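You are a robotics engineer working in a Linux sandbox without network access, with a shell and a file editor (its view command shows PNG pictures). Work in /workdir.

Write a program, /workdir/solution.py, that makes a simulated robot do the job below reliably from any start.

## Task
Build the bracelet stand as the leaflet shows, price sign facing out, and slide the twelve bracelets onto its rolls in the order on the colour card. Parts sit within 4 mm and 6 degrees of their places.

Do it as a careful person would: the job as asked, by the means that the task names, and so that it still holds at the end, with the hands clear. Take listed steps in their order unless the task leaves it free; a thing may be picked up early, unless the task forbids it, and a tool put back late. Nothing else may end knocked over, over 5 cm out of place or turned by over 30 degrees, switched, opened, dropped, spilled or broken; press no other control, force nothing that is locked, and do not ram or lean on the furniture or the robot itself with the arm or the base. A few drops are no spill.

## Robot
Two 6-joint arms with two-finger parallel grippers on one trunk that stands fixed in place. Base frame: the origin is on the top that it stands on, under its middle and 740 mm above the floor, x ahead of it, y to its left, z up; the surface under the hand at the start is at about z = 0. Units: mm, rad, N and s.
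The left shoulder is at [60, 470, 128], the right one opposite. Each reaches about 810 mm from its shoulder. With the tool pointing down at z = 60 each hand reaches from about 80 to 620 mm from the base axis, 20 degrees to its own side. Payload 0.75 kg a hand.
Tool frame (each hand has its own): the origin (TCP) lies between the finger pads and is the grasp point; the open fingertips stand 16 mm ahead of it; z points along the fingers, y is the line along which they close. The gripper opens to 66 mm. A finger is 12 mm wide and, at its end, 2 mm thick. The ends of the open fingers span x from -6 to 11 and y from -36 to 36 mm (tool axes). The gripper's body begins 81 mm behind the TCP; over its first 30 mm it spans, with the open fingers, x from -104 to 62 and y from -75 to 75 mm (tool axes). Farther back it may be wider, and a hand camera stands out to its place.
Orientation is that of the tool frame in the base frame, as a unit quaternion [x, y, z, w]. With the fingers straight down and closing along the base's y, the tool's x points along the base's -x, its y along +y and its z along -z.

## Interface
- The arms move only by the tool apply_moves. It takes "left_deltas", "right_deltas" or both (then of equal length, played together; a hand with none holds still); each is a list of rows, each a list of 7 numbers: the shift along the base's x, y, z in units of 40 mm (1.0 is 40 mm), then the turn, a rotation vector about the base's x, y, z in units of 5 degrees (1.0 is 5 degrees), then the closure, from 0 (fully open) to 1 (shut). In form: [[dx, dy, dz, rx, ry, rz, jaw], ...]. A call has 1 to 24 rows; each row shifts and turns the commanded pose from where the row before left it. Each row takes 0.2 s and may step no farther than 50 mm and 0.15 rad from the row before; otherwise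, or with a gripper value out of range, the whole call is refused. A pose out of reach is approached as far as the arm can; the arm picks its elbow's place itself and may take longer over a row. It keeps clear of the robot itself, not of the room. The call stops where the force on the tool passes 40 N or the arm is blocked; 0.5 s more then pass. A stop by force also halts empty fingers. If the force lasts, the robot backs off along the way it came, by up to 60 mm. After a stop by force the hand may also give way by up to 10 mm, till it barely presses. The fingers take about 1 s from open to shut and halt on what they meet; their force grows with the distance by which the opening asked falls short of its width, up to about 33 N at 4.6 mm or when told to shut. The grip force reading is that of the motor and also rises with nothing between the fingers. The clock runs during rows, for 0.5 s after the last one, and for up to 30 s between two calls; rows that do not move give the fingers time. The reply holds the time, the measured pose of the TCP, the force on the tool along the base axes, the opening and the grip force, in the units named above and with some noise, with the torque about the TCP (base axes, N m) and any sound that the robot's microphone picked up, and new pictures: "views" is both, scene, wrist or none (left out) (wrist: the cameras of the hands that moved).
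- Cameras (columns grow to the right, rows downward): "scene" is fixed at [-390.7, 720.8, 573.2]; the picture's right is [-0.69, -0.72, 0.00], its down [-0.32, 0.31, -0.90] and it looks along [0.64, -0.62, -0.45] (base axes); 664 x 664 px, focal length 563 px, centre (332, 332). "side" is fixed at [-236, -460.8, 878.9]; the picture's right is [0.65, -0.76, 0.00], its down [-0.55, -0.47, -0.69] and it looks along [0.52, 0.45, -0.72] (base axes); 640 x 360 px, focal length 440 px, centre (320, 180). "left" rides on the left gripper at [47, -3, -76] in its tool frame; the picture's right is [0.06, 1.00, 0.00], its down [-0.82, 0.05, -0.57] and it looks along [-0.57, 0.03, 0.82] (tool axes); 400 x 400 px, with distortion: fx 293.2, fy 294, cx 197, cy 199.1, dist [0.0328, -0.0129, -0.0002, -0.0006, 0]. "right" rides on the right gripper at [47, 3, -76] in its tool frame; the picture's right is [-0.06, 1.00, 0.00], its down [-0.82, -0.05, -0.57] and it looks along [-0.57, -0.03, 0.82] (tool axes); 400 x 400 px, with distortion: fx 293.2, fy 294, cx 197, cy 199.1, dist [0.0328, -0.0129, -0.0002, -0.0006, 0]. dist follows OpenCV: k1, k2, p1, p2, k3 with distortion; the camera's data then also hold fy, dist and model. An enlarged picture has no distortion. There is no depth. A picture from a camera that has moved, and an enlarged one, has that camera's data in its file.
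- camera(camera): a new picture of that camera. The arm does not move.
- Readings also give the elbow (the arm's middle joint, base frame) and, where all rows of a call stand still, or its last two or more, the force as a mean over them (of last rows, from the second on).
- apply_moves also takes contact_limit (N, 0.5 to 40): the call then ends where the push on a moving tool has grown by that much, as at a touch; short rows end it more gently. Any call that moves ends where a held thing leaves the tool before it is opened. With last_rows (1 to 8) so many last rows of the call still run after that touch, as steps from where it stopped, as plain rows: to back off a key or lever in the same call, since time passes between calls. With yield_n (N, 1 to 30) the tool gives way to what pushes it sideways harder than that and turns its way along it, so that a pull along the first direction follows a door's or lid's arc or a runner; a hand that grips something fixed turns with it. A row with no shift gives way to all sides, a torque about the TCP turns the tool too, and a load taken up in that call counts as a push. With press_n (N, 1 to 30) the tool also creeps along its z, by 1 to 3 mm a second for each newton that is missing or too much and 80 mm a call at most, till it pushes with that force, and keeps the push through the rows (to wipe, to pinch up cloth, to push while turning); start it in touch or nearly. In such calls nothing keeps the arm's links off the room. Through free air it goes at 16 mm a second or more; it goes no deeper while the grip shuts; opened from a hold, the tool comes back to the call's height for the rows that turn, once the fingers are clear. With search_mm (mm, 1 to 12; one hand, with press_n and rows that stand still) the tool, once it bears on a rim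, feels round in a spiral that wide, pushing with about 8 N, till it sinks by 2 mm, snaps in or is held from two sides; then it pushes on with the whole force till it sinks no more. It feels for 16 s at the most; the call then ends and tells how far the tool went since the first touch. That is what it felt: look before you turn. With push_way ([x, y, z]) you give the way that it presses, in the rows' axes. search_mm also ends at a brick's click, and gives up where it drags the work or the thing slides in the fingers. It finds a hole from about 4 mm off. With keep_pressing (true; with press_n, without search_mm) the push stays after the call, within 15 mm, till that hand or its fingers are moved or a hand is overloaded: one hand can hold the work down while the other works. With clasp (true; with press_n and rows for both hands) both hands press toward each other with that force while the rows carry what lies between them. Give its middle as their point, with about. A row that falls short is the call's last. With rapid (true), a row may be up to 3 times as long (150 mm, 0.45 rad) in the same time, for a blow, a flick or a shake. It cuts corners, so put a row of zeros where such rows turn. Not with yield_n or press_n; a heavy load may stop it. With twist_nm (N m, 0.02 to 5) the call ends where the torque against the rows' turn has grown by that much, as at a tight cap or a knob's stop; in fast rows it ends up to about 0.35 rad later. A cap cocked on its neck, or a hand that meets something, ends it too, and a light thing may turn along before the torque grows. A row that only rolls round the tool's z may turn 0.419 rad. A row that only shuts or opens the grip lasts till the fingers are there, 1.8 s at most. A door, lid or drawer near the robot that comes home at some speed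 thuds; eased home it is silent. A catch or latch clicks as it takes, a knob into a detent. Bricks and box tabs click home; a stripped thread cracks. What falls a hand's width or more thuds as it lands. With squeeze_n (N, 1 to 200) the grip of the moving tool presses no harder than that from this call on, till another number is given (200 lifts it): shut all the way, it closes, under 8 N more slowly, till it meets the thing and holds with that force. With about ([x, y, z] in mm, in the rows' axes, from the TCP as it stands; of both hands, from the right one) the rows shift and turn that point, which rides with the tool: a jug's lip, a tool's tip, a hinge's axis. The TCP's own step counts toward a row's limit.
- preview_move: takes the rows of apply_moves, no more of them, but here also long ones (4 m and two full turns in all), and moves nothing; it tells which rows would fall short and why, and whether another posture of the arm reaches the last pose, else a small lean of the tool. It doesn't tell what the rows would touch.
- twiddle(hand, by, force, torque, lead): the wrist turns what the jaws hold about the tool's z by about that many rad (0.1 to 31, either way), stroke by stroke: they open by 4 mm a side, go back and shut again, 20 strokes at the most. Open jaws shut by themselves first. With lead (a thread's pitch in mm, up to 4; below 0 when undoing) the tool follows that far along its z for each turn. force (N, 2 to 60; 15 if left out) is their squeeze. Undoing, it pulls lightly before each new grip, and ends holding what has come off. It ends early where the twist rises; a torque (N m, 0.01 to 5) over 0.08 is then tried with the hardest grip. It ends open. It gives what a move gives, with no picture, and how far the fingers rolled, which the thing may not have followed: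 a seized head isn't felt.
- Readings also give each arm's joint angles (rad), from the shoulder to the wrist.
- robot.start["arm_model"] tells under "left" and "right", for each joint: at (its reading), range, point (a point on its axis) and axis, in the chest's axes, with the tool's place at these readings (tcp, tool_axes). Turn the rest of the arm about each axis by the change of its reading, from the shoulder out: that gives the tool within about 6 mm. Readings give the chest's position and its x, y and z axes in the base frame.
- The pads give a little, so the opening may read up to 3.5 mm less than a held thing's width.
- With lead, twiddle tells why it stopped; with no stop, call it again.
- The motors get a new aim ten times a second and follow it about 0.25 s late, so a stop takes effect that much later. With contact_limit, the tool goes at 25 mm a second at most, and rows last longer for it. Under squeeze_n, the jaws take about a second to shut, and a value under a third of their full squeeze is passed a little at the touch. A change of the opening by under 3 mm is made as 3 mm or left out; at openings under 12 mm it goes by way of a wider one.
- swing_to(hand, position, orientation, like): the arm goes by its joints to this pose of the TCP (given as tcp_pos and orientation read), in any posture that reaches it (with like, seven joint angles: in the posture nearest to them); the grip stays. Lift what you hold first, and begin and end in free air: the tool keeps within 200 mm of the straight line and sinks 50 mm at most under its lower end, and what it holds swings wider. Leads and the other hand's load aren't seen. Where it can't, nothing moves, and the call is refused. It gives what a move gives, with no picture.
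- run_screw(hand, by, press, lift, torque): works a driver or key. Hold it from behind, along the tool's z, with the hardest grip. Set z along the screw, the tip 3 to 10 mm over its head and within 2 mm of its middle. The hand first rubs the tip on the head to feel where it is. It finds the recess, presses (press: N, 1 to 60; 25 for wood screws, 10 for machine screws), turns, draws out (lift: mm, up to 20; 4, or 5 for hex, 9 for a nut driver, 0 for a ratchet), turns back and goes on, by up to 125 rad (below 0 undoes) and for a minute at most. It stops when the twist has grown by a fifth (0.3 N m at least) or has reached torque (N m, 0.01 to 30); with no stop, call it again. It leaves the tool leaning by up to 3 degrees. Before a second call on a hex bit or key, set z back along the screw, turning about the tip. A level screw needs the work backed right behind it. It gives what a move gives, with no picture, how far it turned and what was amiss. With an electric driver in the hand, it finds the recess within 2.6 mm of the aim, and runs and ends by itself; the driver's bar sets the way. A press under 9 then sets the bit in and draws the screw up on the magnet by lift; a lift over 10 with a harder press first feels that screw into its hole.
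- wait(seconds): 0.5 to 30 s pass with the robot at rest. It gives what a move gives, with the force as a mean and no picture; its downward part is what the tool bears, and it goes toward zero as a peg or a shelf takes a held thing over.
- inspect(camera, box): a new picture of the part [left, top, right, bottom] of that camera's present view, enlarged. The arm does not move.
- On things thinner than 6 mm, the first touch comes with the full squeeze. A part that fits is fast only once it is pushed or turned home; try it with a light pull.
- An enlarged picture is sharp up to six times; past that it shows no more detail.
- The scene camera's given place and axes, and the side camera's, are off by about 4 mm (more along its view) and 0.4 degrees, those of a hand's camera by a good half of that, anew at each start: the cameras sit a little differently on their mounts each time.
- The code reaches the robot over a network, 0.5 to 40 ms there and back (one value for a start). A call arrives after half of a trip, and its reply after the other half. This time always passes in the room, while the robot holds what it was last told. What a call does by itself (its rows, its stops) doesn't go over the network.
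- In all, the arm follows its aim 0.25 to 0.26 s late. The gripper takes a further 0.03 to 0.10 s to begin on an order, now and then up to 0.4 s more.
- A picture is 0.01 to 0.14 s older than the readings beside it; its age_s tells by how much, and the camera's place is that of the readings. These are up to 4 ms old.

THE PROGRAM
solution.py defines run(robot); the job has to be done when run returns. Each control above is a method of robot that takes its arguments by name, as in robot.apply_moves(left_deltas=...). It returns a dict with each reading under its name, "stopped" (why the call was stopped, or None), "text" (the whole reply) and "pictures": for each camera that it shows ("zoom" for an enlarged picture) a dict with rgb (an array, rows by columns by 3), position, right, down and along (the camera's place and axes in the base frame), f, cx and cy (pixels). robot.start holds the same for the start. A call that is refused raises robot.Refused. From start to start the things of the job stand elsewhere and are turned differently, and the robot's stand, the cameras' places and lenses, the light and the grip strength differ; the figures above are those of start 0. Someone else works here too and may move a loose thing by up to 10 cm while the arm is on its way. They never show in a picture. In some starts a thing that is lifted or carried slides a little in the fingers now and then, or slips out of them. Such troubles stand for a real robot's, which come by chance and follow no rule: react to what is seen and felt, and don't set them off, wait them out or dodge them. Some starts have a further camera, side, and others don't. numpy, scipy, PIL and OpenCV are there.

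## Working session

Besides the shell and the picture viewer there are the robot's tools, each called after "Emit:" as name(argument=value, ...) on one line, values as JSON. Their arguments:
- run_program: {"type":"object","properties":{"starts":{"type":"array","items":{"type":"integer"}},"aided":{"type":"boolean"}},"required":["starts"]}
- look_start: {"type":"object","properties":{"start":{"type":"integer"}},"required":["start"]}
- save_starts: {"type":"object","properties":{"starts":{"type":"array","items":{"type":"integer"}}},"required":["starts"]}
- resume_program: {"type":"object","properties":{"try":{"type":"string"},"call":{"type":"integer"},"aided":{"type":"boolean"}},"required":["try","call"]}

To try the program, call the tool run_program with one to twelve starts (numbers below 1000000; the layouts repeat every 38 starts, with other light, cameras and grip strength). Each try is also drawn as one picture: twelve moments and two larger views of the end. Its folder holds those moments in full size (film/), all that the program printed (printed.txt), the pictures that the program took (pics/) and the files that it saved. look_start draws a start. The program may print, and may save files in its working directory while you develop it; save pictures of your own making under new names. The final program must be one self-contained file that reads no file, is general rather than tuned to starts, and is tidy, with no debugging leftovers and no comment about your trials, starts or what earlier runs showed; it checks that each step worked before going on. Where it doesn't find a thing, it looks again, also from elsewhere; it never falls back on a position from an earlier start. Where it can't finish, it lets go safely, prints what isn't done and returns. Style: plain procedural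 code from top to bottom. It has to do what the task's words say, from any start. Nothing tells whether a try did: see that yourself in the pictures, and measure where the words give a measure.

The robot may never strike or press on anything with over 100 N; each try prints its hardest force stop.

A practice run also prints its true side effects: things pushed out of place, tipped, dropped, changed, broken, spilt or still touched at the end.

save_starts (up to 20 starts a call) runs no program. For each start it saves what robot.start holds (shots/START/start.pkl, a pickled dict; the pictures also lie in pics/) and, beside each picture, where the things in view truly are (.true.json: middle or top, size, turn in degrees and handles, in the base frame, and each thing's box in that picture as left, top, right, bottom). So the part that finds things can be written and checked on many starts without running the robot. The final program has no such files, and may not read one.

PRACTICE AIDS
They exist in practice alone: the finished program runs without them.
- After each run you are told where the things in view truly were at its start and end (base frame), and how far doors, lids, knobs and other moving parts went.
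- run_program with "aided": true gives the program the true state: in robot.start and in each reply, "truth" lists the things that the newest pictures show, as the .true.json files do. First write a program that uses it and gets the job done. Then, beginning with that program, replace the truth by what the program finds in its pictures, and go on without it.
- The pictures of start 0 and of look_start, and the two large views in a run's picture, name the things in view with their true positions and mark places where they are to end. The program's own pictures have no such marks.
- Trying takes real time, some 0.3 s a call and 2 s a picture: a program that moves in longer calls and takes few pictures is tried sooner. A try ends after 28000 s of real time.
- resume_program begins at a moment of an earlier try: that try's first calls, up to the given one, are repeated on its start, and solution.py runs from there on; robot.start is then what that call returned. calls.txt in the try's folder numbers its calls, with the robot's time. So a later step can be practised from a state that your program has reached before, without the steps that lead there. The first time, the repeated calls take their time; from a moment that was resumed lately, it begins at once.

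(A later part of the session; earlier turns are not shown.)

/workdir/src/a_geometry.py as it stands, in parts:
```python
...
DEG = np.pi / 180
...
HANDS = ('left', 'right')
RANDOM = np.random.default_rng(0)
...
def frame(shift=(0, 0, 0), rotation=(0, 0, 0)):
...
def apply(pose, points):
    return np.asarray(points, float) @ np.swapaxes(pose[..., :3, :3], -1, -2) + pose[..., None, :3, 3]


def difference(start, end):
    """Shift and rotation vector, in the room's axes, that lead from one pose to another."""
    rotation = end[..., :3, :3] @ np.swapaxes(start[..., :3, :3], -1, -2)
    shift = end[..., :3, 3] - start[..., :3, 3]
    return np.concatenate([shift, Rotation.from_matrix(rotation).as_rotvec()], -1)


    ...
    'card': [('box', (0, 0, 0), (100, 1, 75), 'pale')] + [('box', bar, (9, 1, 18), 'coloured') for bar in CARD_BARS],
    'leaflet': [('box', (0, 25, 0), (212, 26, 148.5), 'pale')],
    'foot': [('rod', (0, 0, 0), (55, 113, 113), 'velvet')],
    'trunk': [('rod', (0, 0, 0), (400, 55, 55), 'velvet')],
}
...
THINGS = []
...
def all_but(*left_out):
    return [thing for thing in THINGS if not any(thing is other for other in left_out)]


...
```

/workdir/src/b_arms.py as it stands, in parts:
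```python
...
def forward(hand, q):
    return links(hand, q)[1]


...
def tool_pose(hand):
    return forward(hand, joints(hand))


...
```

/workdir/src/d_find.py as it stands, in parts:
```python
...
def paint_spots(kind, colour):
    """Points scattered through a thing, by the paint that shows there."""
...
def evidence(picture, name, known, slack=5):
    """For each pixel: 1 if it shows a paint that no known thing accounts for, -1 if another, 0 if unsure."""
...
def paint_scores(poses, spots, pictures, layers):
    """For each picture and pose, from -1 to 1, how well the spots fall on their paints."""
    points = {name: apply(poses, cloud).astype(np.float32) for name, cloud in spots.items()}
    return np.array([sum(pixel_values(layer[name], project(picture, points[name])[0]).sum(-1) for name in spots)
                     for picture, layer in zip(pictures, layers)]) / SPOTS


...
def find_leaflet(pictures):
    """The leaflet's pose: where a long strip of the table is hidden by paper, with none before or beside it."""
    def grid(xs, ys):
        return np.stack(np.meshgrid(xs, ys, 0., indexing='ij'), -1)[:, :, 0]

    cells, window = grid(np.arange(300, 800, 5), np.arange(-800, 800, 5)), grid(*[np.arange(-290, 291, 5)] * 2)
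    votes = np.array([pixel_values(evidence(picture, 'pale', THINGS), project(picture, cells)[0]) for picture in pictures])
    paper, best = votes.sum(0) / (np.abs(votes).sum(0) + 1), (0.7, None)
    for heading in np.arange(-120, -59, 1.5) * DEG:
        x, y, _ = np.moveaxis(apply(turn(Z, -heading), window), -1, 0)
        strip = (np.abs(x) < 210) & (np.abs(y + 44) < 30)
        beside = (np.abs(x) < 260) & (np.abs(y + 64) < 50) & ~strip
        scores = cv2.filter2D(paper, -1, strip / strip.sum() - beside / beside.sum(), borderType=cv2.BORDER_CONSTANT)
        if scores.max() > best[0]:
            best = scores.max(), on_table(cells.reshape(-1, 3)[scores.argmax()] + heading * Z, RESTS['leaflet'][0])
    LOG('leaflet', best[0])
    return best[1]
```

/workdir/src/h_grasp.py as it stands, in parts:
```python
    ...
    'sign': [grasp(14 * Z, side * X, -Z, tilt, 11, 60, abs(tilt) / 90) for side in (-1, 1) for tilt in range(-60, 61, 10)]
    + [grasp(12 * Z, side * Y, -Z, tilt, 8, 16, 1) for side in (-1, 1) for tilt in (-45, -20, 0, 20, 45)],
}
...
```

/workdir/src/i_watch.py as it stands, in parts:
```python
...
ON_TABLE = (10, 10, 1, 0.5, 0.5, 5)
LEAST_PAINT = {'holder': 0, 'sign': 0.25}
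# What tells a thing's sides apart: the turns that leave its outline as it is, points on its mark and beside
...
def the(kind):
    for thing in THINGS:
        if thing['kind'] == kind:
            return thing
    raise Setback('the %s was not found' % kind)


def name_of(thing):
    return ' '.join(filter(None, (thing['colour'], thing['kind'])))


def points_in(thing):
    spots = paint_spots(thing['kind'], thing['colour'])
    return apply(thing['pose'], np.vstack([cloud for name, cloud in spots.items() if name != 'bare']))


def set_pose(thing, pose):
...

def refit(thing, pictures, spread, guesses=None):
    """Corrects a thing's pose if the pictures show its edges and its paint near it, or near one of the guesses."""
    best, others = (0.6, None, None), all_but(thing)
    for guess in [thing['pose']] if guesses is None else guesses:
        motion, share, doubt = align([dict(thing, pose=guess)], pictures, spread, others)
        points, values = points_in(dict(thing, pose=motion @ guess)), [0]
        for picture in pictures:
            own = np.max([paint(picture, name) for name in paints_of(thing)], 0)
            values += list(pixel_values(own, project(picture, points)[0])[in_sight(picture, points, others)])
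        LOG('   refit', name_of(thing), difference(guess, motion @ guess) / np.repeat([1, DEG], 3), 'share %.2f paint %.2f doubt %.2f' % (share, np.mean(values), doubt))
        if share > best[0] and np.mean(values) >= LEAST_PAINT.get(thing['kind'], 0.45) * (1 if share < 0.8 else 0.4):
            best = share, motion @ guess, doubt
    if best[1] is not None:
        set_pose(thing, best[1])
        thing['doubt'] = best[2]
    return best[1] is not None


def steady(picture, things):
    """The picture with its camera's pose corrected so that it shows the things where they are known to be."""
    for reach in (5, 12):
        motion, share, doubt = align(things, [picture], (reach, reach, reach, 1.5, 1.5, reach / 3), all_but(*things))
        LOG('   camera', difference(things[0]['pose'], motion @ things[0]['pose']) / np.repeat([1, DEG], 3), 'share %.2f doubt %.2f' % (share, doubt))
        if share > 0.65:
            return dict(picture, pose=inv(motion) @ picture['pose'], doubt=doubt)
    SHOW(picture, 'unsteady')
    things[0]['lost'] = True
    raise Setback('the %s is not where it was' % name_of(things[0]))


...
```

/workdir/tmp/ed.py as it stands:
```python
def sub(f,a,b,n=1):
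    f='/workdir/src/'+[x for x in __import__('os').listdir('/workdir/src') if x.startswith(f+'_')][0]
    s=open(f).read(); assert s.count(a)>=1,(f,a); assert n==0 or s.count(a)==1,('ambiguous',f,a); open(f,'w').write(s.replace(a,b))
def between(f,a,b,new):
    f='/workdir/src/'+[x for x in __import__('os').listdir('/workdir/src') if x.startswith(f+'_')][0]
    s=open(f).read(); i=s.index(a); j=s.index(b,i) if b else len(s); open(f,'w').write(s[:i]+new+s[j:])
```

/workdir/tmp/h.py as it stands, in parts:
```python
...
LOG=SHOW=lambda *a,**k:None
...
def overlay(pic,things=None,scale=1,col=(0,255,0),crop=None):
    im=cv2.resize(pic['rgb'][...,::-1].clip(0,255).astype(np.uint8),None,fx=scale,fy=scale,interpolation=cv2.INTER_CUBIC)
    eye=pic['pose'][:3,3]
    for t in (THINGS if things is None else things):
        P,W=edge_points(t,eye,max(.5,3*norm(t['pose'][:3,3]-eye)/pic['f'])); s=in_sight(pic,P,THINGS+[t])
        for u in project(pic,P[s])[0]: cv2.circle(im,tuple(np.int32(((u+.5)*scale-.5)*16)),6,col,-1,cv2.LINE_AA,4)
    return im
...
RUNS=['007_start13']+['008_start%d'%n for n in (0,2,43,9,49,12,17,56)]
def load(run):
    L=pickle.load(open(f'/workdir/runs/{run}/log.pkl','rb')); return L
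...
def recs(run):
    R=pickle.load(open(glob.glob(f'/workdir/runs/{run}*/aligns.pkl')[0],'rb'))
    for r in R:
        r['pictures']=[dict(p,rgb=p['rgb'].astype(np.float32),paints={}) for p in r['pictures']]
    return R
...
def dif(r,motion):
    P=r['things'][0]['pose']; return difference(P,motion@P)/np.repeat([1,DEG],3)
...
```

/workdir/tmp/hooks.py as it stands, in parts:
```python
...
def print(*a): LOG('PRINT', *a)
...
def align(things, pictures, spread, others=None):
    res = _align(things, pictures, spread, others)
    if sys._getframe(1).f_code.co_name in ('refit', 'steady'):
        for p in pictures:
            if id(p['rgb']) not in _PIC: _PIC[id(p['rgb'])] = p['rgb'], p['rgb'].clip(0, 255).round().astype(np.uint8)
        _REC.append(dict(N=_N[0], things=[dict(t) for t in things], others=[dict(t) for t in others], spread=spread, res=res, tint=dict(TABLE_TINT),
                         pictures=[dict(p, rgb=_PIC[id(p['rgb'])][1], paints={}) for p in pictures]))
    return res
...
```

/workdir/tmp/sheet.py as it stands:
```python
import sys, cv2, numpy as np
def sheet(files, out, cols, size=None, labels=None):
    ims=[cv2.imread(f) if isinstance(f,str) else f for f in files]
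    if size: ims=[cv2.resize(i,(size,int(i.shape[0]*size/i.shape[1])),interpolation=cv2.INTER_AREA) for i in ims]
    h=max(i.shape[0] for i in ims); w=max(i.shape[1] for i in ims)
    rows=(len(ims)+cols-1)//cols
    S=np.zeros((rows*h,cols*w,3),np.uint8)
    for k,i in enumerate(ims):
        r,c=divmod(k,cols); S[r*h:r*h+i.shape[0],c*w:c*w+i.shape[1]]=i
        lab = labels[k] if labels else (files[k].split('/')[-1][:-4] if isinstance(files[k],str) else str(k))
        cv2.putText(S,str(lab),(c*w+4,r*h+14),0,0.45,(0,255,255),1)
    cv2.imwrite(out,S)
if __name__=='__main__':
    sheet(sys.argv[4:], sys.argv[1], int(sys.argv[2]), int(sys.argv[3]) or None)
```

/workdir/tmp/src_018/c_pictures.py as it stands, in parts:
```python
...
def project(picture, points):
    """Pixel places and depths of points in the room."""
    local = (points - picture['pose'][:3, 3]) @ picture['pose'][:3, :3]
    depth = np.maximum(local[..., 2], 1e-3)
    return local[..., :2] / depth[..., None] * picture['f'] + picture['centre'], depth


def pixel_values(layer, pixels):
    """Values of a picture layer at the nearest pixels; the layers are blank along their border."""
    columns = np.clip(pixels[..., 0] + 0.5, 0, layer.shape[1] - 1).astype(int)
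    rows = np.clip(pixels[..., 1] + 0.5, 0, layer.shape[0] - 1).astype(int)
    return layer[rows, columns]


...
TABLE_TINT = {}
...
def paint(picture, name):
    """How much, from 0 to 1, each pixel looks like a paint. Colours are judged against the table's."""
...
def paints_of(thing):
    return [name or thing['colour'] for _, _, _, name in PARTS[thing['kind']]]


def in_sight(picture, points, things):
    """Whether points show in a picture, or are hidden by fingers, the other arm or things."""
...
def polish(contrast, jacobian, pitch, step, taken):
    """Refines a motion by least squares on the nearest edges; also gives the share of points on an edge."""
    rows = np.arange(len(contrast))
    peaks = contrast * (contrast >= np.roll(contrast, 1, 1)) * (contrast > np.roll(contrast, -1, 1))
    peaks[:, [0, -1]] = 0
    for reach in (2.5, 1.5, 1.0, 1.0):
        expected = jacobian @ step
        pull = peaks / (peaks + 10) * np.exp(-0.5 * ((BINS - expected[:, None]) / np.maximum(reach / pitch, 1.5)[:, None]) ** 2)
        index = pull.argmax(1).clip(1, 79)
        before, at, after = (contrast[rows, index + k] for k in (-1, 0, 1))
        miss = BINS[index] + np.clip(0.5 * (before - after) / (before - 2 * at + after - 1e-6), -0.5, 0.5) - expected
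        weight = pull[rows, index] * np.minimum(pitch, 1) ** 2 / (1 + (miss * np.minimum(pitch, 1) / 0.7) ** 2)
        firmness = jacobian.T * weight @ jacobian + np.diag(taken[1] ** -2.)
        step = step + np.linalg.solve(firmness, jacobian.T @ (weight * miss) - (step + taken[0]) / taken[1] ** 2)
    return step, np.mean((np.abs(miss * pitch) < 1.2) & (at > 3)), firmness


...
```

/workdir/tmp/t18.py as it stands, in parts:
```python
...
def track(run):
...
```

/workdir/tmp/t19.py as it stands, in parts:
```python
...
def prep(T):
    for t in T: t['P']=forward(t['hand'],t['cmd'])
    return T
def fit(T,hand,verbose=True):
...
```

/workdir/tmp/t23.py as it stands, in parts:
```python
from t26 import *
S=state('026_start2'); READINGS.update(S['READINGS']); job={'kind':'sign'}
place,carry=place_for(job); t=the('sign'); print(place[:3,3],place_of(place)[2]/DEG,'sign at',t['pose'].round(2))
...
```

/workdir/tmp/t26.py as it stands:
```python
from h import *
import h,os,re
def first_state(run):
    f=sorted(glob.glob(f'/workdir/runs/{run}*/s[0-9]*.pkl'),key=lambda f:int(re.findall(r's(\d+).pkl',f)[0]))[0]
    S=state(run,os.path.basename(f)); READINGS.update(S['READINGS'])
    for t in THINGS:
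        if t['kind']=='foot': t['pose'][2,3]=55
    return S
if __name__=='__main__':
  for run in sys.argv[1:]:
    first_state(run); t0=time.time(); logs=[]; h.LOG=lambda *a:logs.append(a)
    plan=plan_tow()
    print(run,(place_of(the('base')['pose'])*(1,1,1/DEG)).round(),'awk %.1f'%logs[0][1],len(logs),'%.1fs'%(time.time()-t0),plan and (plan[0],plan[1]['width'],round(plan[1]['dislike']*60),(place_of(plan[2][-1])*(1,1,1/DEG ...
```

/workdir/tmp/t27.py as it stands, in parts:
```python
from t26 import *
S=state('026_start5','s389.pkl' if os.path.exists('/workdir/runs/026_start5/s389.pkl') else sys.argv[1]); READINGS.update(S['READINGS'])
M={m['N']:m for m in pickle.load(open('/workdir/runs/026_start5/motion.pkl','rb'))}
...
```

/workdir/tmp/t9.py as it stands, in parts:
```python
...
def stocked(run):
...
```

View /workdir/tmp/s.jpg

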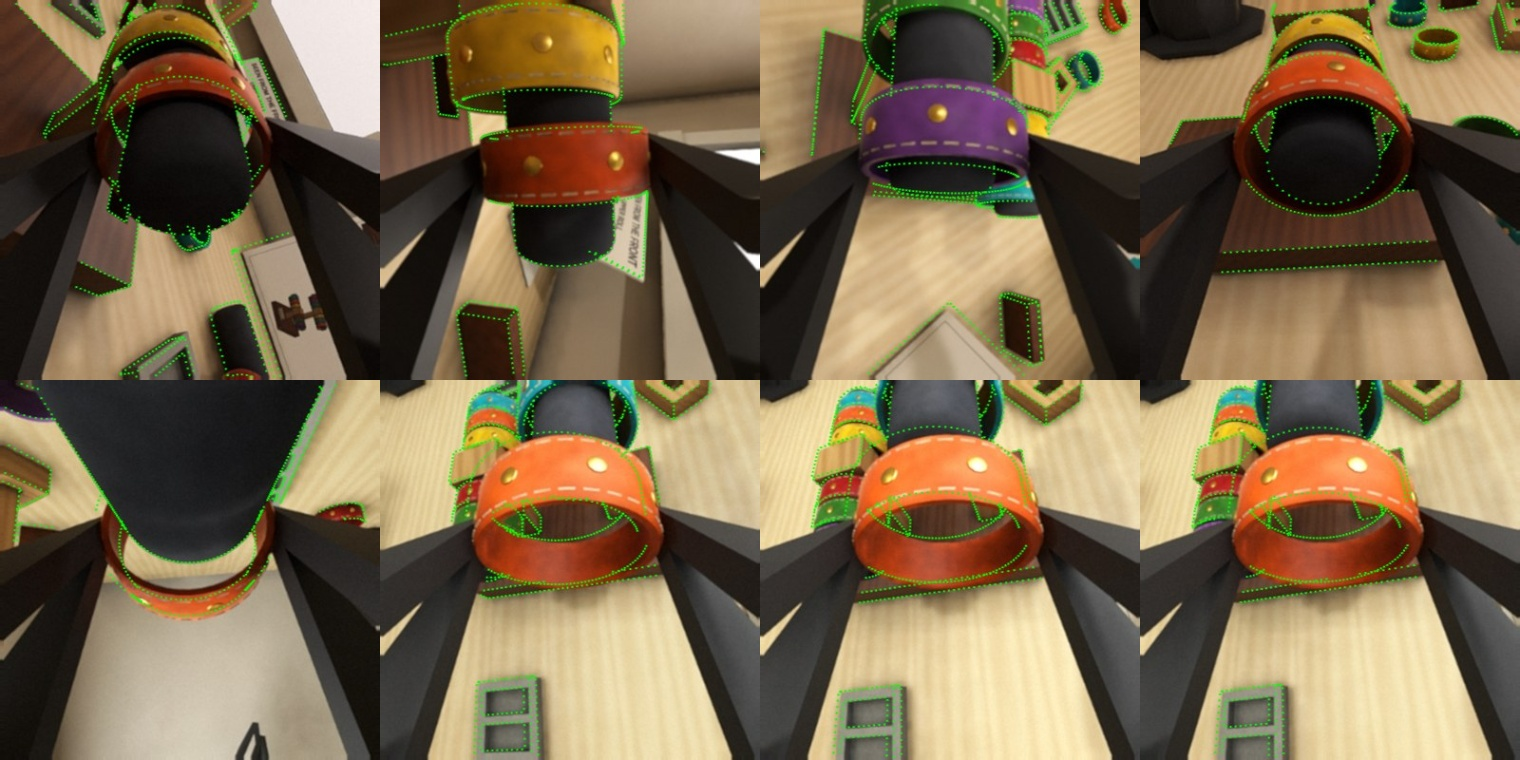

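```bash
cd /workdir; for s in 1 3 6 7 4; do echo "# $s"; sed -n '/== tall post/,/== roll/p' runs/026_start$s/out.txt | grep -E "at grasp|dip|PRINT|refit tall post.*|lower" | tail -n +3 | sed 's/refit tall post/fit/; s/share//; s/paint.*doubt//; s/PRINT Trying again: //' | tr -s ' ' | cut -c1-88 | head -13; done
```

```text
# 1
[327] at grasp [-2.18 0.67 -0.94] dislike 0.0
[336] fit [ 3.57 1.79 -1.89 -1.15 0.4 -1.48] 0.91 0.18
[345] dip [ 3.76 2.91 5.85 -0.25 -0.62 0.32] [-2.6, 2.8, -1.5]
[346] dip [ 2.1 1.17 7.17 -0.48 -0.61 0.08] [1.8, -1.3, 0.8]
[347] dip [-4.33 -5.64 14. -1.17 -0.35 0.18] [-6.5, 4.7, 0.9]
[347] the tall post does not go in
[357] fit [ 1.33 1.77 -1.32 1.1 0.7 0.78] 0.93 0.20
[362] dip [-4.64 -3.37 3.41 -0.37 0.23 -0.54] [-0.5, -0.4, 1.1]
[363] dip [-9.12 -6.7 0.15 -0.01 0.61 -0.97] [-9.0, 4.4, -1.3]
[364] dip [ 1.03 2.63 -6.43 0.41 0.15 -0.47] [3.0, -3.0, -1.9]
[365] lower [ 1.13 1.86 -4.51 0.39 0.37 0.25] [8.1, -7.1, -0.5]
[366] lower [ 0.4 1.2 0.49 0.21 0.18 -0.05] [5.3, -1.9, -1.6]
[372] fit [ 0.18 0.46 1.16 -0.28 0.07 0.44] 0.95 0.15
# 3
[315] at grasp [-2.29 0.32 -1.12] dislike 0.0
[324] fit [-1.13 -0.88 0.02 0.73 -0.52 -0.31] 0.94 0.16
[329] dip [ 3.87 3.92 3.31 0.16 -0.73 0.18] [4.8, -1.5, -1.1]
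[330] dip [ 9.76 9.74 2.32 0.01 -0.75 0.49] [6.6, 0.2, -1.1]
[331] dip [-4.22 -5.76 13.83 -1.27 -0.55 0.43] [-2.6, 0.2, 2.5]
[331] the tall post does not go in
[340] fit [ 0.66 1.53 -0.23 0.22 0.68 0.41] 0.96 0.22
[345] dip [-3.35 -3.77 1.6 -0.27 0.28 -0.48] [1.7, -1.0, 2.4]
[346] dip [ 1.41 0.87 -5.29 0.26 0.26 -0.28] [2.3, -1.7, -1.1]
[347] lower [ 0.97 1.25 -3.07 0.15 -0.13 -0.08] [9.2, -4.1, -0.4]
[348] lower [ 0.54 1.84 1.82 0.12 0.04 -0.15] [2.5, -0.1, -1.8]
[356] fit [-0.34 -0.19 0.68 0.09 0.16 -1.45] 0.99 0.16
# 6
[378] at grasp [ 0.43 0.4 -0.16] dislike 0.375
[385] fit [ 0.89 1. -0.87 1.02 0.17 -1.15] 0.92 0.14
[391] dip [ 2.98 3.33 4.06 0.19 -0.71 0.37] [-1.2, 1.7, -2.4]
[392] dip [ 5.95 3.61 5.18 -0.1 -1.19 0.35] [0.9, 1.3, 0.8]
[393] dip [-5.19 -5.16 13.09 -1.13 0.04 0.45] [-0.5, -0.2, 3.2]
[393] the tall post does not go in
[403] fit [ 0.22 0.29 -1.51 0.82 0.06 1.75] 0.95 0.14
[412] dip [ 4.12 4.26 2. -0.11 -0.27 0.51] [1.5, 0.5, 0.6]
[413] dip [-2.49 -0.45 3.14 -0.25 -0.29 0.33] [3.5, -2.6, 0.0]
[414] lower [-1.6 -1. -1.37 0.41 0.24 -0.14] [-4.9, 2.8, -1.9]
[415] lower [-0.93 -1.48 0.83 -0.2 0.38 -0.04] [1.0, -0.6, 0.0]
[422] fit [-0.29 -0.13 0.75 -0.11 0.03 -1.19] 0.96 0.20
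# 7
[313] at grasp [1.68 1.91 0. ] dislike 0.375
[323] fit [-0.33 5.05 -1.5 0.92 0.02 3.97] 0.80 0.24
[329] dip [-4.31 -3.76 5.07 0.43 -0.21 -0.65] [-7.4, 4.9, -1.2]
[330] dip [-10.14 -8.04 4.15 0.27 0.03 -1.12] [-8.9, 5.9, -1.4]
[331] dip [ 2.6 0. 11.66 -0.53 -0.02 0.47] [7.7, -6.0, 6.4]
[331] the tall post does not go in
[341] fit [-1.12 -1.89 -1.53 2.78 0.19 -3.83] 0.88 0.16
[348] dip [ 2.54 -0.87 0.51 -0.31 -0.23 -0. ] [5.5, -4.7, -0.4]
[349] dip [0.02 1.73 1.9 0.27 0.25 0.22] [-8.0, 8.7, -2.3]
[350] lower [ 0.08 0.2 -2.25 0.15 0.15 -0.12] [-2.2, 3.7, 0.1]
[351] lower [-0.18 -0.82 3.16 -0.06 -0.08 -0.21] [-3.2, 3.4, -0.1]
[358] fit [ 0.3 0.02 0.77 -0.11 -0.07 -0.09] 0.96 0.18
# 4
[402] at grasp [0.04 0.25 1.62] dislike 0.0
[411] fit [-1.87 1.98 -0.53 1.15 0.35 -0.67] 0.96 0.21
[416] dip [-6.04 -3.94 3.56 -0.51 0.34 -0.36] [-2.7, 2.2, 1.5]
[417] dip [-10.47 -4.59 0.98 -0.34 0.57 -0.65] [-3.7, 4.0, -0.9]
[418] dip [ 3.55 -0.09 0.72 -0.14 -0.27 -0.09] [1.1, -2.5, 0.6]
[419] lower [ 1.67 0.62 -0.63 -0.07 -0.01 0.28] [2.3, -3.6, 0.5]
[420] lower [0.43 1.17 1.34 0.06 0.02 0.06] [1.9, -0.2, -0.6]
[427] fit [-0.32 0.01 0.84 -0.02 -0.06 0.67] 0.97 0.13
```

```bash
cd /workdir/tmp; cat e9.py; cat t8.py | head -20; cat > p4.py <<'EOF'
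from ed import *
sub('c', """    return step, np.mean((np.abs(miss * pitch) < 1.2) & (at > 3)), firmness""",
"""    close = np.abs(miss) < np.maximum(1.2 / pitch, 0.5 * norm(jacobian[:, :3], axis=1))
    return step, np.mean(close & (at > 3)), firmness""")
sub('i', "LEAST_PAINT = {'holder': 0, 'sign': 0.25}", "LEAST_PAINT = {'holder': 0, 'sign': 0.25, 'bracelet': 0.3}")
between('i', "def refit(", "def steady(", '''def slid_pose(thing, pictures):
    """The pose to which a held thing has slid between the pads, to judge by its paint alone."""
    spots = paint_spots(thing['kind'], thing['colour'])
    layers = [{name: evidence(picture, name, [near for near in all_but(thing) if name in paints_of(near)]) for name in spots}
              for picture in pictures]
    spread, step = np.array([20, 2, 20, 0.02, 0.25, 0.02]), np.zeros(6)
    for narrowing in (1, 0.3):
        steps = step + RANDOM.normal(0, narrowing * spread, (1500, 6))
        poses = tool_pose(thing['hand']) @ frame(steps[:, :3], steps[:, 3:]) @ thing['grip']
        best = np.argmax(paint_scores(poses, spots, pictures, layers).mean(0) - 0.01 * norm(steps / spread, axis=1))
        step = steps[best]
    return poses[best]


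def refit(thing, pictures, spread, guesses=()):
    """Corrects a thing's pose if the pictures show its edges and its paint near it, or near one of the guesses."""
    best, others = (0, None, None), all_but(thing)
    for guess in guesses or [thing['pose']] + ([slid_pose(thing, pictures)] if thing['hand'] else []):
        motion, share, doubt = align([dict(thing, pose=guess)], pictures, spread, others)
        points, values = points_in(dict(thing, pose=motion @ guess)), [0]
        for picture in pictures:
            own = np.max([paint(picture, name) for name in paints_of(thing)], 0)
            values += list(pixel_values(own, project(picture, points)[0])[in_sight(picture, points, others)])
        LOG('   refit', name_of(thing), difference(thing['pose'], motion @ guess) / np.repeat([1, DEG], 3), 'share %.2f paint %.2f doubt %.2f' % (share, np.mean(values), doubt))
        if share > 0.6 and np.mean(values) >= LEAST_PAINT.get(thing['kind'], 0.45) * (1 if share < 0.8 else 0.4):
            best = max(best, (share + 0.3 * np.mean(values), motion @ guess, doubt), key=lambda fit: fit[0])
    if best[1] is not None:
        set_pose(thing, best[1])
        thing['doubt'] = best[2]
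    return best[1] is not None


''')
sub('h', "for side in (-1, 1) for tilt in (-45, -20, 0, 20, 45)],", "for side in (-1, 1) for tilt in range(-60, 61, 15)],")
sub('a', """    'leaflet': [('box', (0, 25, 0), (212, 26, 148.5), 'pale')],
""", """    'leaflet': [('box', (0, 25, 0), (212, 26, 148.5), 'pale')],
    'sheet': [('box', (0, 0, 0), (210, 0.5, 148.5), 'pale')],
""")
sub('d', """    LOG('leaflet', best[0])
    return best[1]
""", """    LOG('leaflet', best[0])
    if best[1] is not None:
        return align([{'kind': 'sheet', 'colour': None, 'pose': best[1]}], pictures, (10, 10, 1, 0.3, 0.3, 1.5))[0] @ best[1]
""")
EOF
python3 p4.py; cat > t28.py <<'EOF'
from t9 import *
import h
ims=[]
for run in RUNS:
    P=stocked(run); old=the('leaflet')['pose']; THINGS[:]=[t for t in THINGS if t['kind'] in('trunk','foot','base','card')]
    t0=time.time(); new=find_leaflet(P); print(run,old[:3,3].round(),(difference(old,new)/np.repeat([1,DEG],3)).round(1),'%.1fs'%(time.time()-t0))
    sh={'kind':'sheet','colour':None,'pose':new}
    for side in (-1,1):
        c=apply(new,[(210*side,0,-148.5)]); ok=[p for p in P if in_sight(p,c,[])[0] and (np.abs(project(p,c)[0]-200)<160).all()]
        if not ok: continue
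        p=min(ok,key=lambda p:norm(p['pose'][:3,3]-c[0])); u=(project(p,c)[0][0]*2).astype(int)
        im=overlay(p,[sh],2); ims.append(np.pad(im,((100,100),(100,100),(0,0)))[u[1]:u[1]+200,u[0]:u[0]+200])
ims+=[ims[0]*0]*(-len(ims)%6)
cv2.imwrite('s.jpg',np.vstack([np.hstack(ims[i:i+6]) for i in range(0,len(ims),6)]))
EOF
python3 t28.py
```

```text
def run(robot):
    jobs = begin(robot, '/workdir/runs/022_start13/s587.pkl'); job = jobs[-1]
    for k in range(7):
        LOG('== sign', k); job.update(tries=0, regripped=0)
        persist(advance, job, 'x')
        LOG('TRUTH', truth('sign'), truth('base'))
        job['part']['fitted'] = False; fetch(job)
from h import *
import os
def prepared(run):
    f='/workdir/tmp/prep_%s.pkl'%run
    if not os.path.exists(f):
        import h as H
        L=load(run); THINGS.clear(); CAMERA_MOUNT.update(M0); JOINT_ERROR.update({h:np.zeros(6) for h in HANDS}); P=pics_of(L)
        for h in HANDS:
            S=[p for p in P if p['hand']==h and p['tag']=='survey']; calibrate_mount(h,S[:4]); measure_table_tint(h,S)
            add_thing('foot',frame(SHOULDER[h]*(1,1,0)+10*Z)@LYING)
        add_thing('trunk',LYING); P=pics_of(L); add_thing('base',calibrate_joints(P))
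        pickle.dump(([dict(p,paints={},rgb=p['rgb'].clip(0,255).astype(np.uint8)) for p in P],THINGS,dict(TABLE_TINT),dict(CAMERA_MOUNT),dict(JOINT_ERROR)),open(f,'wb'))
    P,T,tt,cm,je=pickle.load(open(f,'rb')); THINGS[:]=T; TABLE_TINT.update(tt); CAMERA_MOUNT.update(cm); JOINT_ERROR.update(je)
    return [dict(p,rgb=p['rgb'].astype(np.float32)) for p in P]
M0=dict(CAMERA_MOUNT)
if __name__=='__main__':
  import h; h.LOG=lambda *a:a[0]=='leaflet' and print('%.2f'%a[1],end=' ')
  ims=[]
  for run in RUNS:
    P=prepared(run); add_thing('card',find('card',P)); res=[find_leaflet(P),find_leaflet([p for p in P if p['tag']=='survey'])]
007_start13 [ 615. -230.  129.] [ 4.9 -2.4  3.1  0.2  0.4  0.1] 0.9s
008_start0 [ 620. -240.  129.] [ 0.4 -1.5  5.8  0.3 -0.6 -0. ] 0.8s
008_start2 [ 610. -295.  129.] [ 3.9 -5.9  4.8  0.1  0.2  0.3] 0.8s
008_start43 [ 625. -210.  129.] [ 4.1 -1.7  2.5 -0.4  0.   0.3] 0.6s
008_start9 [ 560. -270.  129.] [ 2.8 -2.7  3.4 -0.6  0.4 -0.4] 0.7s
008_start49 [ 615. -320.  129.] [ 1.6 -0.6  4.8 -0.1 -0.1 -0.3] 0.7s
008_start12 [ 610. -315.  129.] [-1.4 -2.6  4.3 -0.3  0.5 -0.1] 0.7s
008_start17 [ 610. -485.  129.] [-0.9 -4.6  4.7 -0.   0.   0.3] 0.6s
008_start56 [ 590. -320.  129.] [ 6.6  6.2  2.4  0.6  0.6 -0.5] 0.8s
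```

View /workdir/tmp/s.jpg

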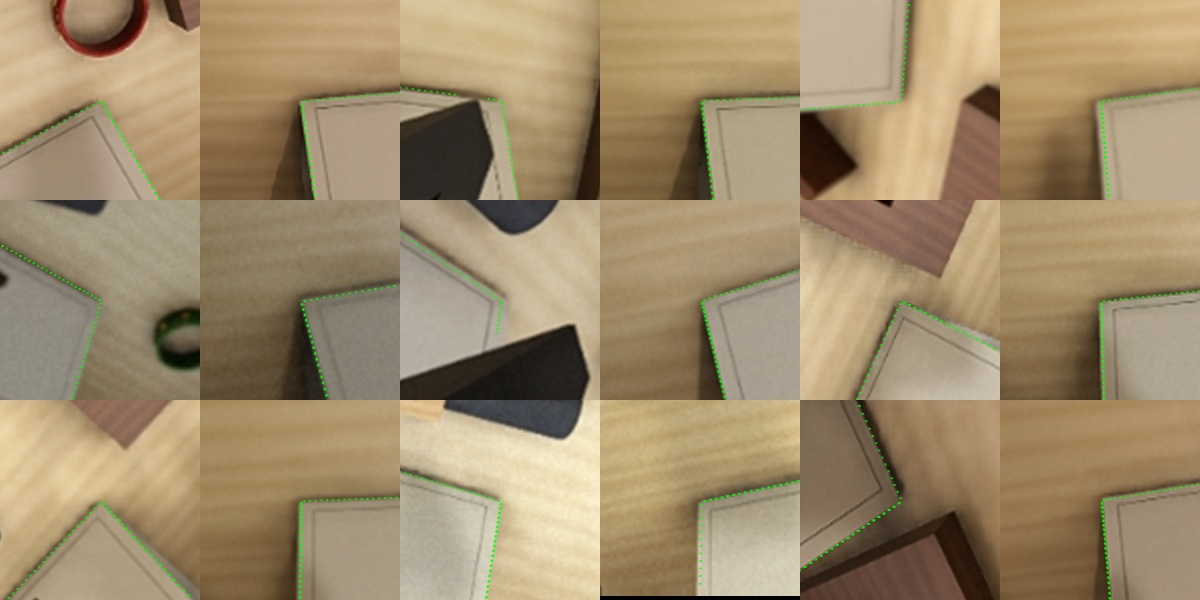

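```bash
cd /workdir/tmp; python3 -c "
from ed import *
sub('a','frame(128.6 * Z)','frame(132.6 * Z)')"; cat > t29.py <<'EOF'
from t26 import *
def redo(r,M):
    TABLE_TINT.update(r['tint']); t=dict(r['things'][0]); THINGS[:]=r['others']+[t]
    if t['hand']:
        tool=t['pose']@inv(t['grip']); h.tool_pose=lambda hand:tool
    old=t['pose']; ok=refit(t,r['pictures'],r['spread']); return ok,(difference(old,t['pose'])/np.repeat([1,DEG],3))
if __name__=='__main__':
  h.LOG=lambda *a:print('      ',*a[2:])
  for run,Ns in (('026_start5',(406,239)),('026_start2',(427,895)),('026_start7',(201,563,575))):
    for r in [r for r in recs(run) if r['N'] in Ns and r['things'][0].get('hand')]:
        print(run,r['N'],r['things'][0]['kind'],'was %.2f'%r['res'][1]); print('   ',redo(r,None)[0])
  h.LOG=lambda *a:None
  for run in ('026_start6','026_start17'):
    D=[]
    for r in [r for r in recs(run) if r['things'][0].get('hand') and r['res'][1]>.6]:
        ok,d=redo(r,None); e=d-dif(r,r['res'][0]); D.append(norm(e[:3]))
        if not ok or norm(e[:3])>1.5: print(run,r['N'],r['things'][0]['kind'],ok,d.round(1),dif(r,r['res'][0]).round(1))
    print(run,len(D),np.percentile(D,[50,90]).round(2))
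EOF
python3 t29.py
```

```text
026_start5 239 bracelet was 0.80
       [-0.48 -0.03  0.24 -0.36  0.01  0.36] share 0.87 paint 0.52 doubt 0.24
       [ -0.1    1.25  -0.84 -42.59  -2.45 -10.03] share 0.47 paint 0.32 doubt 0.30
    True
026_start5 406 tall post was 0.75
       [ 0.12  3.31  6.42 -5.78 -0.34  0.15] share 0.80 paint 0.81 doubt 0.39
       [ -9.57   6.56 -46.75  -5.29  -0.39   0.52] share 0.80 paint 0.99 doubt 0.29
    True
026_start2 427 bracelet was 0.50
       [-2.35 -0.08  2.93 -0.87 -1.32  3.28] share 0.59 paint 0.69 doubt 0.51
       [36.   33.9  -8.   -2.97 -2.12 -9.05] share 0.59 paint 0.56 doubt 3.06
    False
026_start2 895 bracelet was 0.45
       [ 0.03 -2.65  3.13 -2.72 -4.02 -0.74] share 0.82 paint 0.64 doubt 0.21
       [ -9.68  15.45 -19.36   1.17   0.3    5.9 ] share 0.53 paint 0.94 doubt 0.61
    True
026_start7 201 bracelet was 0.59
       [-0.48  3.03 -0.71  9.67 -0.6   0.37] share 0.72 paint 0.68 doubt 0.55
       [ -3.78 -48.46 -48.57  -4.49   0.42  -0.07] share 0.00 paint 0.00 doubt inf
    True
026_start7 563 bracelet was 0.59
       [ 3.02 -1.77 -1.71 -0.38  0.03  0.33] share 0.69 paint 0.78 doubt 0.23
       [ 2.86 -1.61 -1.97 -0.47  1.03  0.43] share 0.71 paint 0.71 doubt 0.24
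    True
026_start7 575 bracelet was 0.56
       [ 2.26 -2.06 -3.03 -0.51  0.03  0.39] share 0.67 paint 0.72 doubt 0.24
       [ 2.14 -1.89 -3.34 -0.57  0.63  0.51] share 0.68 paint 0.75 doubt 0.24
    True
026_start6 209 bracelet True [-0.4 10.1 -9.3  8.8 -0.1 -1.6] [ 0.2 -0.5  0.8 -1.2  0.   0.5]
026_start6 44 [0.01 0.08]
026_start17 286 bracelet True [-1.2 -0.4  0.3  0.2 -0.2  0. ] [-1.5 -2.  -0.8  0.7 -1.   0.9]
026_start17 551 bracelet True [ 5.2 -0.9 -1.  -0.1  0.2 -0.3] [ 5.4 -2.4 -1.1  0.2 -0.3 -0.3]
026_start17 676 bracelet False [0. 0. 0. 0. 0. 0.] [ 1.7 -3.  -7.3  1.4 -1.9  3. ]
026_start17 722 bracelet True [ 2.7 -4.1  1.8  0.3 -0.4 -0.6] [ 6.2 -3.6 -8.6 -2.6  3.4 -0.7]
026_start17 49 [0.01 0.42]
```

```bash
cd /workdir; for s in 2 17; do grep -B7 "does not go onto" runs/026_start$s/out.txt | grep -E "slid|camera|refit|PRINT" | sed 's/refit [a-z]* bracelet/fit/; s/share//; s/paint.*doubt//; s/PRINT Trying again: //' | tr -s ' ' | cut -c1-75 | tail -22; done; python3 - <<'EOF'
import pickle,numpy as np
np.set_printoptions(precision=2,suppress=True)
for s,Ns in ((2,(342,521)),(17,(340,373))):
  for m in pickle.load(open(f'/workdir/runs/026_start{s}/motion.pkl','rb')):
    if m['N'] in Ns or m['N']+1 in Ns:
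        h=[k[:-7] for k in m['args'] if 'deltas' in k]
        if h: print(s,m['N'],h,m['after'][h[0]],m['force'][h[0]],(np.array(m['args'][h[0]+'_deltas'])[:,:3].sum(0)*40))
EOF
```

```text
[340] camera [ 1.16 -2.21 2.85 1.16 1.83 0.64] 0.69 doubt 0.75
[340] fit [-0.54 2.27 2.87 -1.91 -2.82 -0.68] 0.84 0.30
[341] slid 112 [ 1.25 -0.13 1.03]
[342] slid 92 [ 4.48 -3.02 -6.61]
[342] the orange bracelet does not go onto the roll
[382] camera [ 2.16 -3.16 3.71 1.85 2.68 0.25] 0.63 doubt 0.78
[382] camera [ 2.21 -2.33 0.72 0.9 0.78 -0.25] 0.88 doubt 0.66
[382] fit [ 1.34 2.84 0.15 -2.93 -4.54 -2.72] 0.82 0.28
[383] slid 112 [-0.3 0.34 3.53]
[384] slid 92 [ 2.71 -2.76 -6.3 ]
[384] the orange bracelet does not go onto the roll
[519] camera [ 0.18 0.45 -0.22 -0.05 -0.33 0.17] 0.97 doubt 0.56
[519] fit [ 0.8 -1.97 0.34 -0.98 -1.45 -2.6 ] 0.75 0.39
[520] slid 112 [1.1 0.15 0.11]
[521] slid 92 [ 3.23 -4.41 -5.34]
[521] the teal bracelet does not go onto the roll
[533] camera [-0.25 -0.16 0.05 0.13 -0.23 0.07] 0.97 doubt 0.58
[533] fit [ 0.46 -1.59 0.93 -1.34 -2.02 -2. ] 0.60 0.37
[534] slid 112 [-1.04 1.15 1.14]
[535] slid 92 [ 4.23 -4.46 -5.74]
[535] the teal bracelet does not go onto the roll
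[339] camera [-2.72 -2.38 3.38 -0.21 0.21 -0.59] 0.92 doubt 0.42
[339] fit [ 1.17 4.52 -3.57 0.4 -0.62 1.14] 0.96 0.15
[340] slid 112 [ -2.84 1.89 -16.08]
[340] the purple bracelet does not go onto the roll
[372] camera [-3.18 -0.85 1.7 0.21 -0.07 -0.52] 0.92 doubt 0.29
[372] fit [ 3.14 2.09 -1.43 -0.38 0.55 -0.34] 0.89 0.18
[373] slid 112 [ 0.17 -0.68 -10.38]
[373] the purple bracelet does not go onto the roll
2 341 ['right'] [0.62 0.61 1.15 0.58 1.04 0.93] [-5.2, -2.7, -0.9] [-4.51  1.48 -4.91]
2 342 ['right'] [0.65 0.59 1.19 0.57 1.01 0.94] [8.7, 5.5, 0.0] [-18.03  11.19  -0.97]
2 520 ['right'] [0.53 0.66 1.22 1.01 1.09 0.43] [3.0, 1.7, 0.4] [-7.17  4.82 -0.75]
2 521 ['right'] [0.55 0.63 1.29 1.04 1.04 0.42] [-1.1, -1.9, -2.2] [-17.77  10.81  -0.17]
17 340 ['left'] [-0.62  1.    0.68 -1.02  1.33  2.44] [1.4, -0.4, -2.5] [-13.74  -7.84  10.13]
17 373 ['left'] [-0.78  0.65  1.19 -0.58  0.7   2.19] [5.6, -6.5, -1.8] [-10.1   -6.72   2.86]
```

```bash
cd /workdir/tmp; cat t18.py t19.py
```

```text
from h import *
def track(run):
    M=pickle.load(open(glob.glob(f'/workdir/runs/{run}*/motion.pkl')[0],'rb')); out=[]; cmd={}
    for m in M:
        if m['control']!='apply_moves': continue
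        for hd in HANDS:
            if hd+'_deltas' not in m['args']: continue
            P=cmd.get(hd,forward(hd,m['before'][hd])); path=[P]
            for row in np.array(m['args'][hd+'_deltas']):
                P=motion_about(P[:3,3],row[:6]*np.repeat([40,5*DEG],3))@P; path.append(P)
            cmd[hd]=P; out.append(dict(m,hand=hd,cmd=inverse(hd,np.array(path)),q0=m['before'][hd],q1=m['after'][hd]))
    return out
if __name__=='__main__':
    T=[t for t in track(sys.argv[1]) if t['hand']==sys.argv[2]]
    for t in T[int(sys.argv[3]):int(sys.argv[4])]:
        print(t['N'],t['who'][-3:][0][:6].ljust(6),t['who'][-2][:6].ljust(6),len(t['cmd']),'dq',np.int32(1000*(t['q1']-t['q0'])),'e',np.int32(1000*(t['cmd'][-1]-t['q1'])),'q',t['q1'][[1,2,4]].round(1))
from t18 import *
def grav(hand,q):
    """joint torques (per unit) of masses at the elbow, the wrist and 100 mm along tool x, z"""
    def heights(q):
        fore,tool=links(hand,q); wrist=tool@inv(FLANGE)
        return np.stack([fore[...,2,3]/300,wrist[...,2,3]/300,tool[...,2,0],tool[...,2,2]],-1)
    h0=heights(q); return np.stack([(heights(q+1e-4*np.eye(6)[j])-h0)/1e-4 for j in range(6)],-2)
def prep(T):
    for t in T: t['P']=forward(t['hand'],t['cmd'])
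    return T
def fit(T,hand,verbose=True):
    K=max(len(t['cmd']) for t in T)
    P=np.array([np.concatenate([t['P'],[t['P'][-1]]*(K-len(t['P']))]) if len(t['P'])<K else t['P'] for t in T]); Q0=np.array([t['q0'] for t in T]); Q1=np.array([t['q1'] for t in T])
    G=grav(hand,inverse(hand,P))
    def model(v):
        off=v[:6]; m=np.r_[v[6],1,v[7:9]]; comp=v[9:15]; f0=v[15:21]; f1=v[21:27]
        PP=P.copy(); PP[...,:3,3]+=off[:3]; PP[...,:3,:3]=P[...,:3,:3]@frame(rotation=off[3:]/1000)[:3,:3]
        U=inverse(hand,PP); tau=G@m; c=U-comp*tau/1000; f=(f0+f1*np.abs(tau))/1000; q=Q0.copy()
        for k in range(1,K): q=np.clip(q,c[:,k]-f[:,k],c[:,k]+f[:,k])
        return q,c[:,-1],f[:,-1],tau[:,-1]
    v0=np.r_[np.zeros(6),.5,0,.2,np.zeros(6),TRAIL*1000,np.zeros(6)]
    r=least_squares(lambda v:np.r_[((model(v)[0]-Q1)*1000).ravel(),.02*(v-v0)],v0,loss='soft_l1',max_nfev=40)
    v=r.x; q,c,f,tau=model(v)
    print(hand,len(T),'off',v[:6],'m',v[6:9],'\n comp',v[9:15],'\n f0',v[15:21],'\n f1',v[21:27],'\n rms',np.sqrt((((q-Q1)*1000)**2).mean(0)),'med',np.median(abs(q-Q1)*1000,0))
    return v,q,c,f,tau,Q0,Q1
if __name__=='__main__':
    A=track(sys.argv[1])
    for hand in HANDS:
        T=prep([t for t in A if t['hand']==hand and 'set_peg' not in t['who'] and t['q1'][2]>.7 and t['who'][-1]=='play' and np.abs(t['cmd'][-1]-t['cmd'][-2]).max()<.03]); v,q,c,f,tau,Q0,Q1=fit(T,hand)
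        if hand=='left':
            for t,a,b,ff,x in list(zip(T,q,c,f,Q1))[10:45]: print(t['N'],t['who'][-2][:6].ljust(6),'dq',np.int32(1000*(t['q1']-t['q0'])),'c-q',np.int32(np.round(1000*(b-x))),'err',np.int32(np.round(1000*(x-a))))
```

```bash
cd /workdir/tmp; sed -i "s/            cmd\[hd\]=P; out/            cmd[hd]=P if not m['stopped'] else forward(hd,m['after'][hd]); out/" t18.py; cat > t30.py <<'EOF'
from t19 import *
for run in sys.argv[1:]:
  A=track(run)
  for hand in HANDS:
    T=[t for t in A if t['hand']==hand and not t['stopped'] and not {'set_peg','lower','tow','set_jaw','put_down'}&set(t['who']) and t['q1'][2]>.6 and np.abs(t['cmd'][-1]-t['cmd'][-2]).max()<.03]
    T=prep(T[-170:]); import io,contextlib
    with contextlib.redirect_stdout(io.StringIO()): v,q,c,f,tau,Q0,Q1=fit(T,hand)
    e=difference(forward(hand,q),forward(hand,Q1))[:,:3]
    print(run[4:],hand[0],'m',v[6:9].round(1),'comp',v[10:14].round(0),'f0',v[15:21].round(1),'f1',v[22:26].round(1),'tool err',np.percentile(norm(e,axis=1),[50,90]).round(1))
EOF
python3 t30.py 026_start2 026_start17 026_start6 & python3 t30.py 026_start1 026_start7 026_start4; wait
```

```text
start1 l m [ 1.1 -0.   0.2] comp [ 8.  9. 46. 22.] f0 [ 2.9  6.1 10.   3.8  2.8  2.7] f1 [ 3.7 -3.4  1.4 13.1] tool err [1.6 2.7]
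start1 r m [-0.   0.   0.3] comp [12.  9. 20. 15.] f0 [3.1 0.4 4.4 4.  2.  3.6] f1 [8.7 3.9 2.9 8.6] tool err [1.5 3.2]
start7 l m [ 0.9 -0.1  0.4] comp [ 9.  8. 18.  7.] f0 [ 2.1  3.9 11.5  2.8  4.5  3.1] f1 [ 4.9 -2.7  5.  -6.7] tool err [1.7 3.1]
start7 r m [ 0.6 -0.   0.3] comp [11.  7. 34.  9.] f0 [2.2 2.2 4.8 2.7 4.1 2.4] f1 [ 6.4  3.1  9.6 -3.7] tool err [1.6 2.8]
start4 l m [0.7 0.  0.2] comp [10. 10. 43. 12.] f0 [ 2.8  3.2 12.9  3.8  3.4  1.6] f1 [ 5.8 -5.7  0.8  7.1] tool err [1.4 2.4]
start4 r m [ 0.3 -0.   0.3] comp [11.  8. 26. 13.] f0 [2.6 3.5 8.2 3.1 3.9 2.6] f1 [ 6.9  0.7  1.  -1.7] tool err [1.3 2.5]
start2 l m [ 0.  -0.   0.6] comp [ 8.  7. 11.  7.] f0 [ 2.9 17.5  4.3  3.9  5.   3.1] f1 [-11.8   4.1   2.9  -3.8] tool err [1.6 3.9]
start2 r m [ 0.9 -0.1  0.6] comp [ 9.  8. 13.  8.] f0 [0.5 1.6 5.1 4.5 3.9 3.3] f1 [-0.9  2.1 -1.2 -2.2] tool err [2.2 4.9]
start17 l m [ 0.2 -0.   0.3] comp [13.  4. 28. 20.] f0 [2.8 0.2 7.6 2.4 3.1 3.7] f1 [ 8.  -0.9 10.8  1. ] tool err [1.6 2.9]
start17 r m [ 0.8 -0.1  0.4] comp [ 9.  8. 15.  7.] f0 [1.9 4.1 6.8 1.6 4.9 3. ] f1 [ 5.1  3.   8.3 -5.6] tool err [1.7 2.8]
start6 l m [ 0.3 -0.   0.2] comp [11.  8. 45. 20.] f0 [2.2 1.5 7.5 3.2 4.4 3.4] f1 [ 7.4 -0.5  8.9 -7.6] tool err [1.3 2.2]
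start6 r m [ 0.3 -0.4  1. ] comp [9. 8. 9. 1.] f0 [3.2 0.2 4.  3.7 2.9 3.8] f1 [7.4 4.4 1.5 1.8] tool err [1.7 3.5]
```

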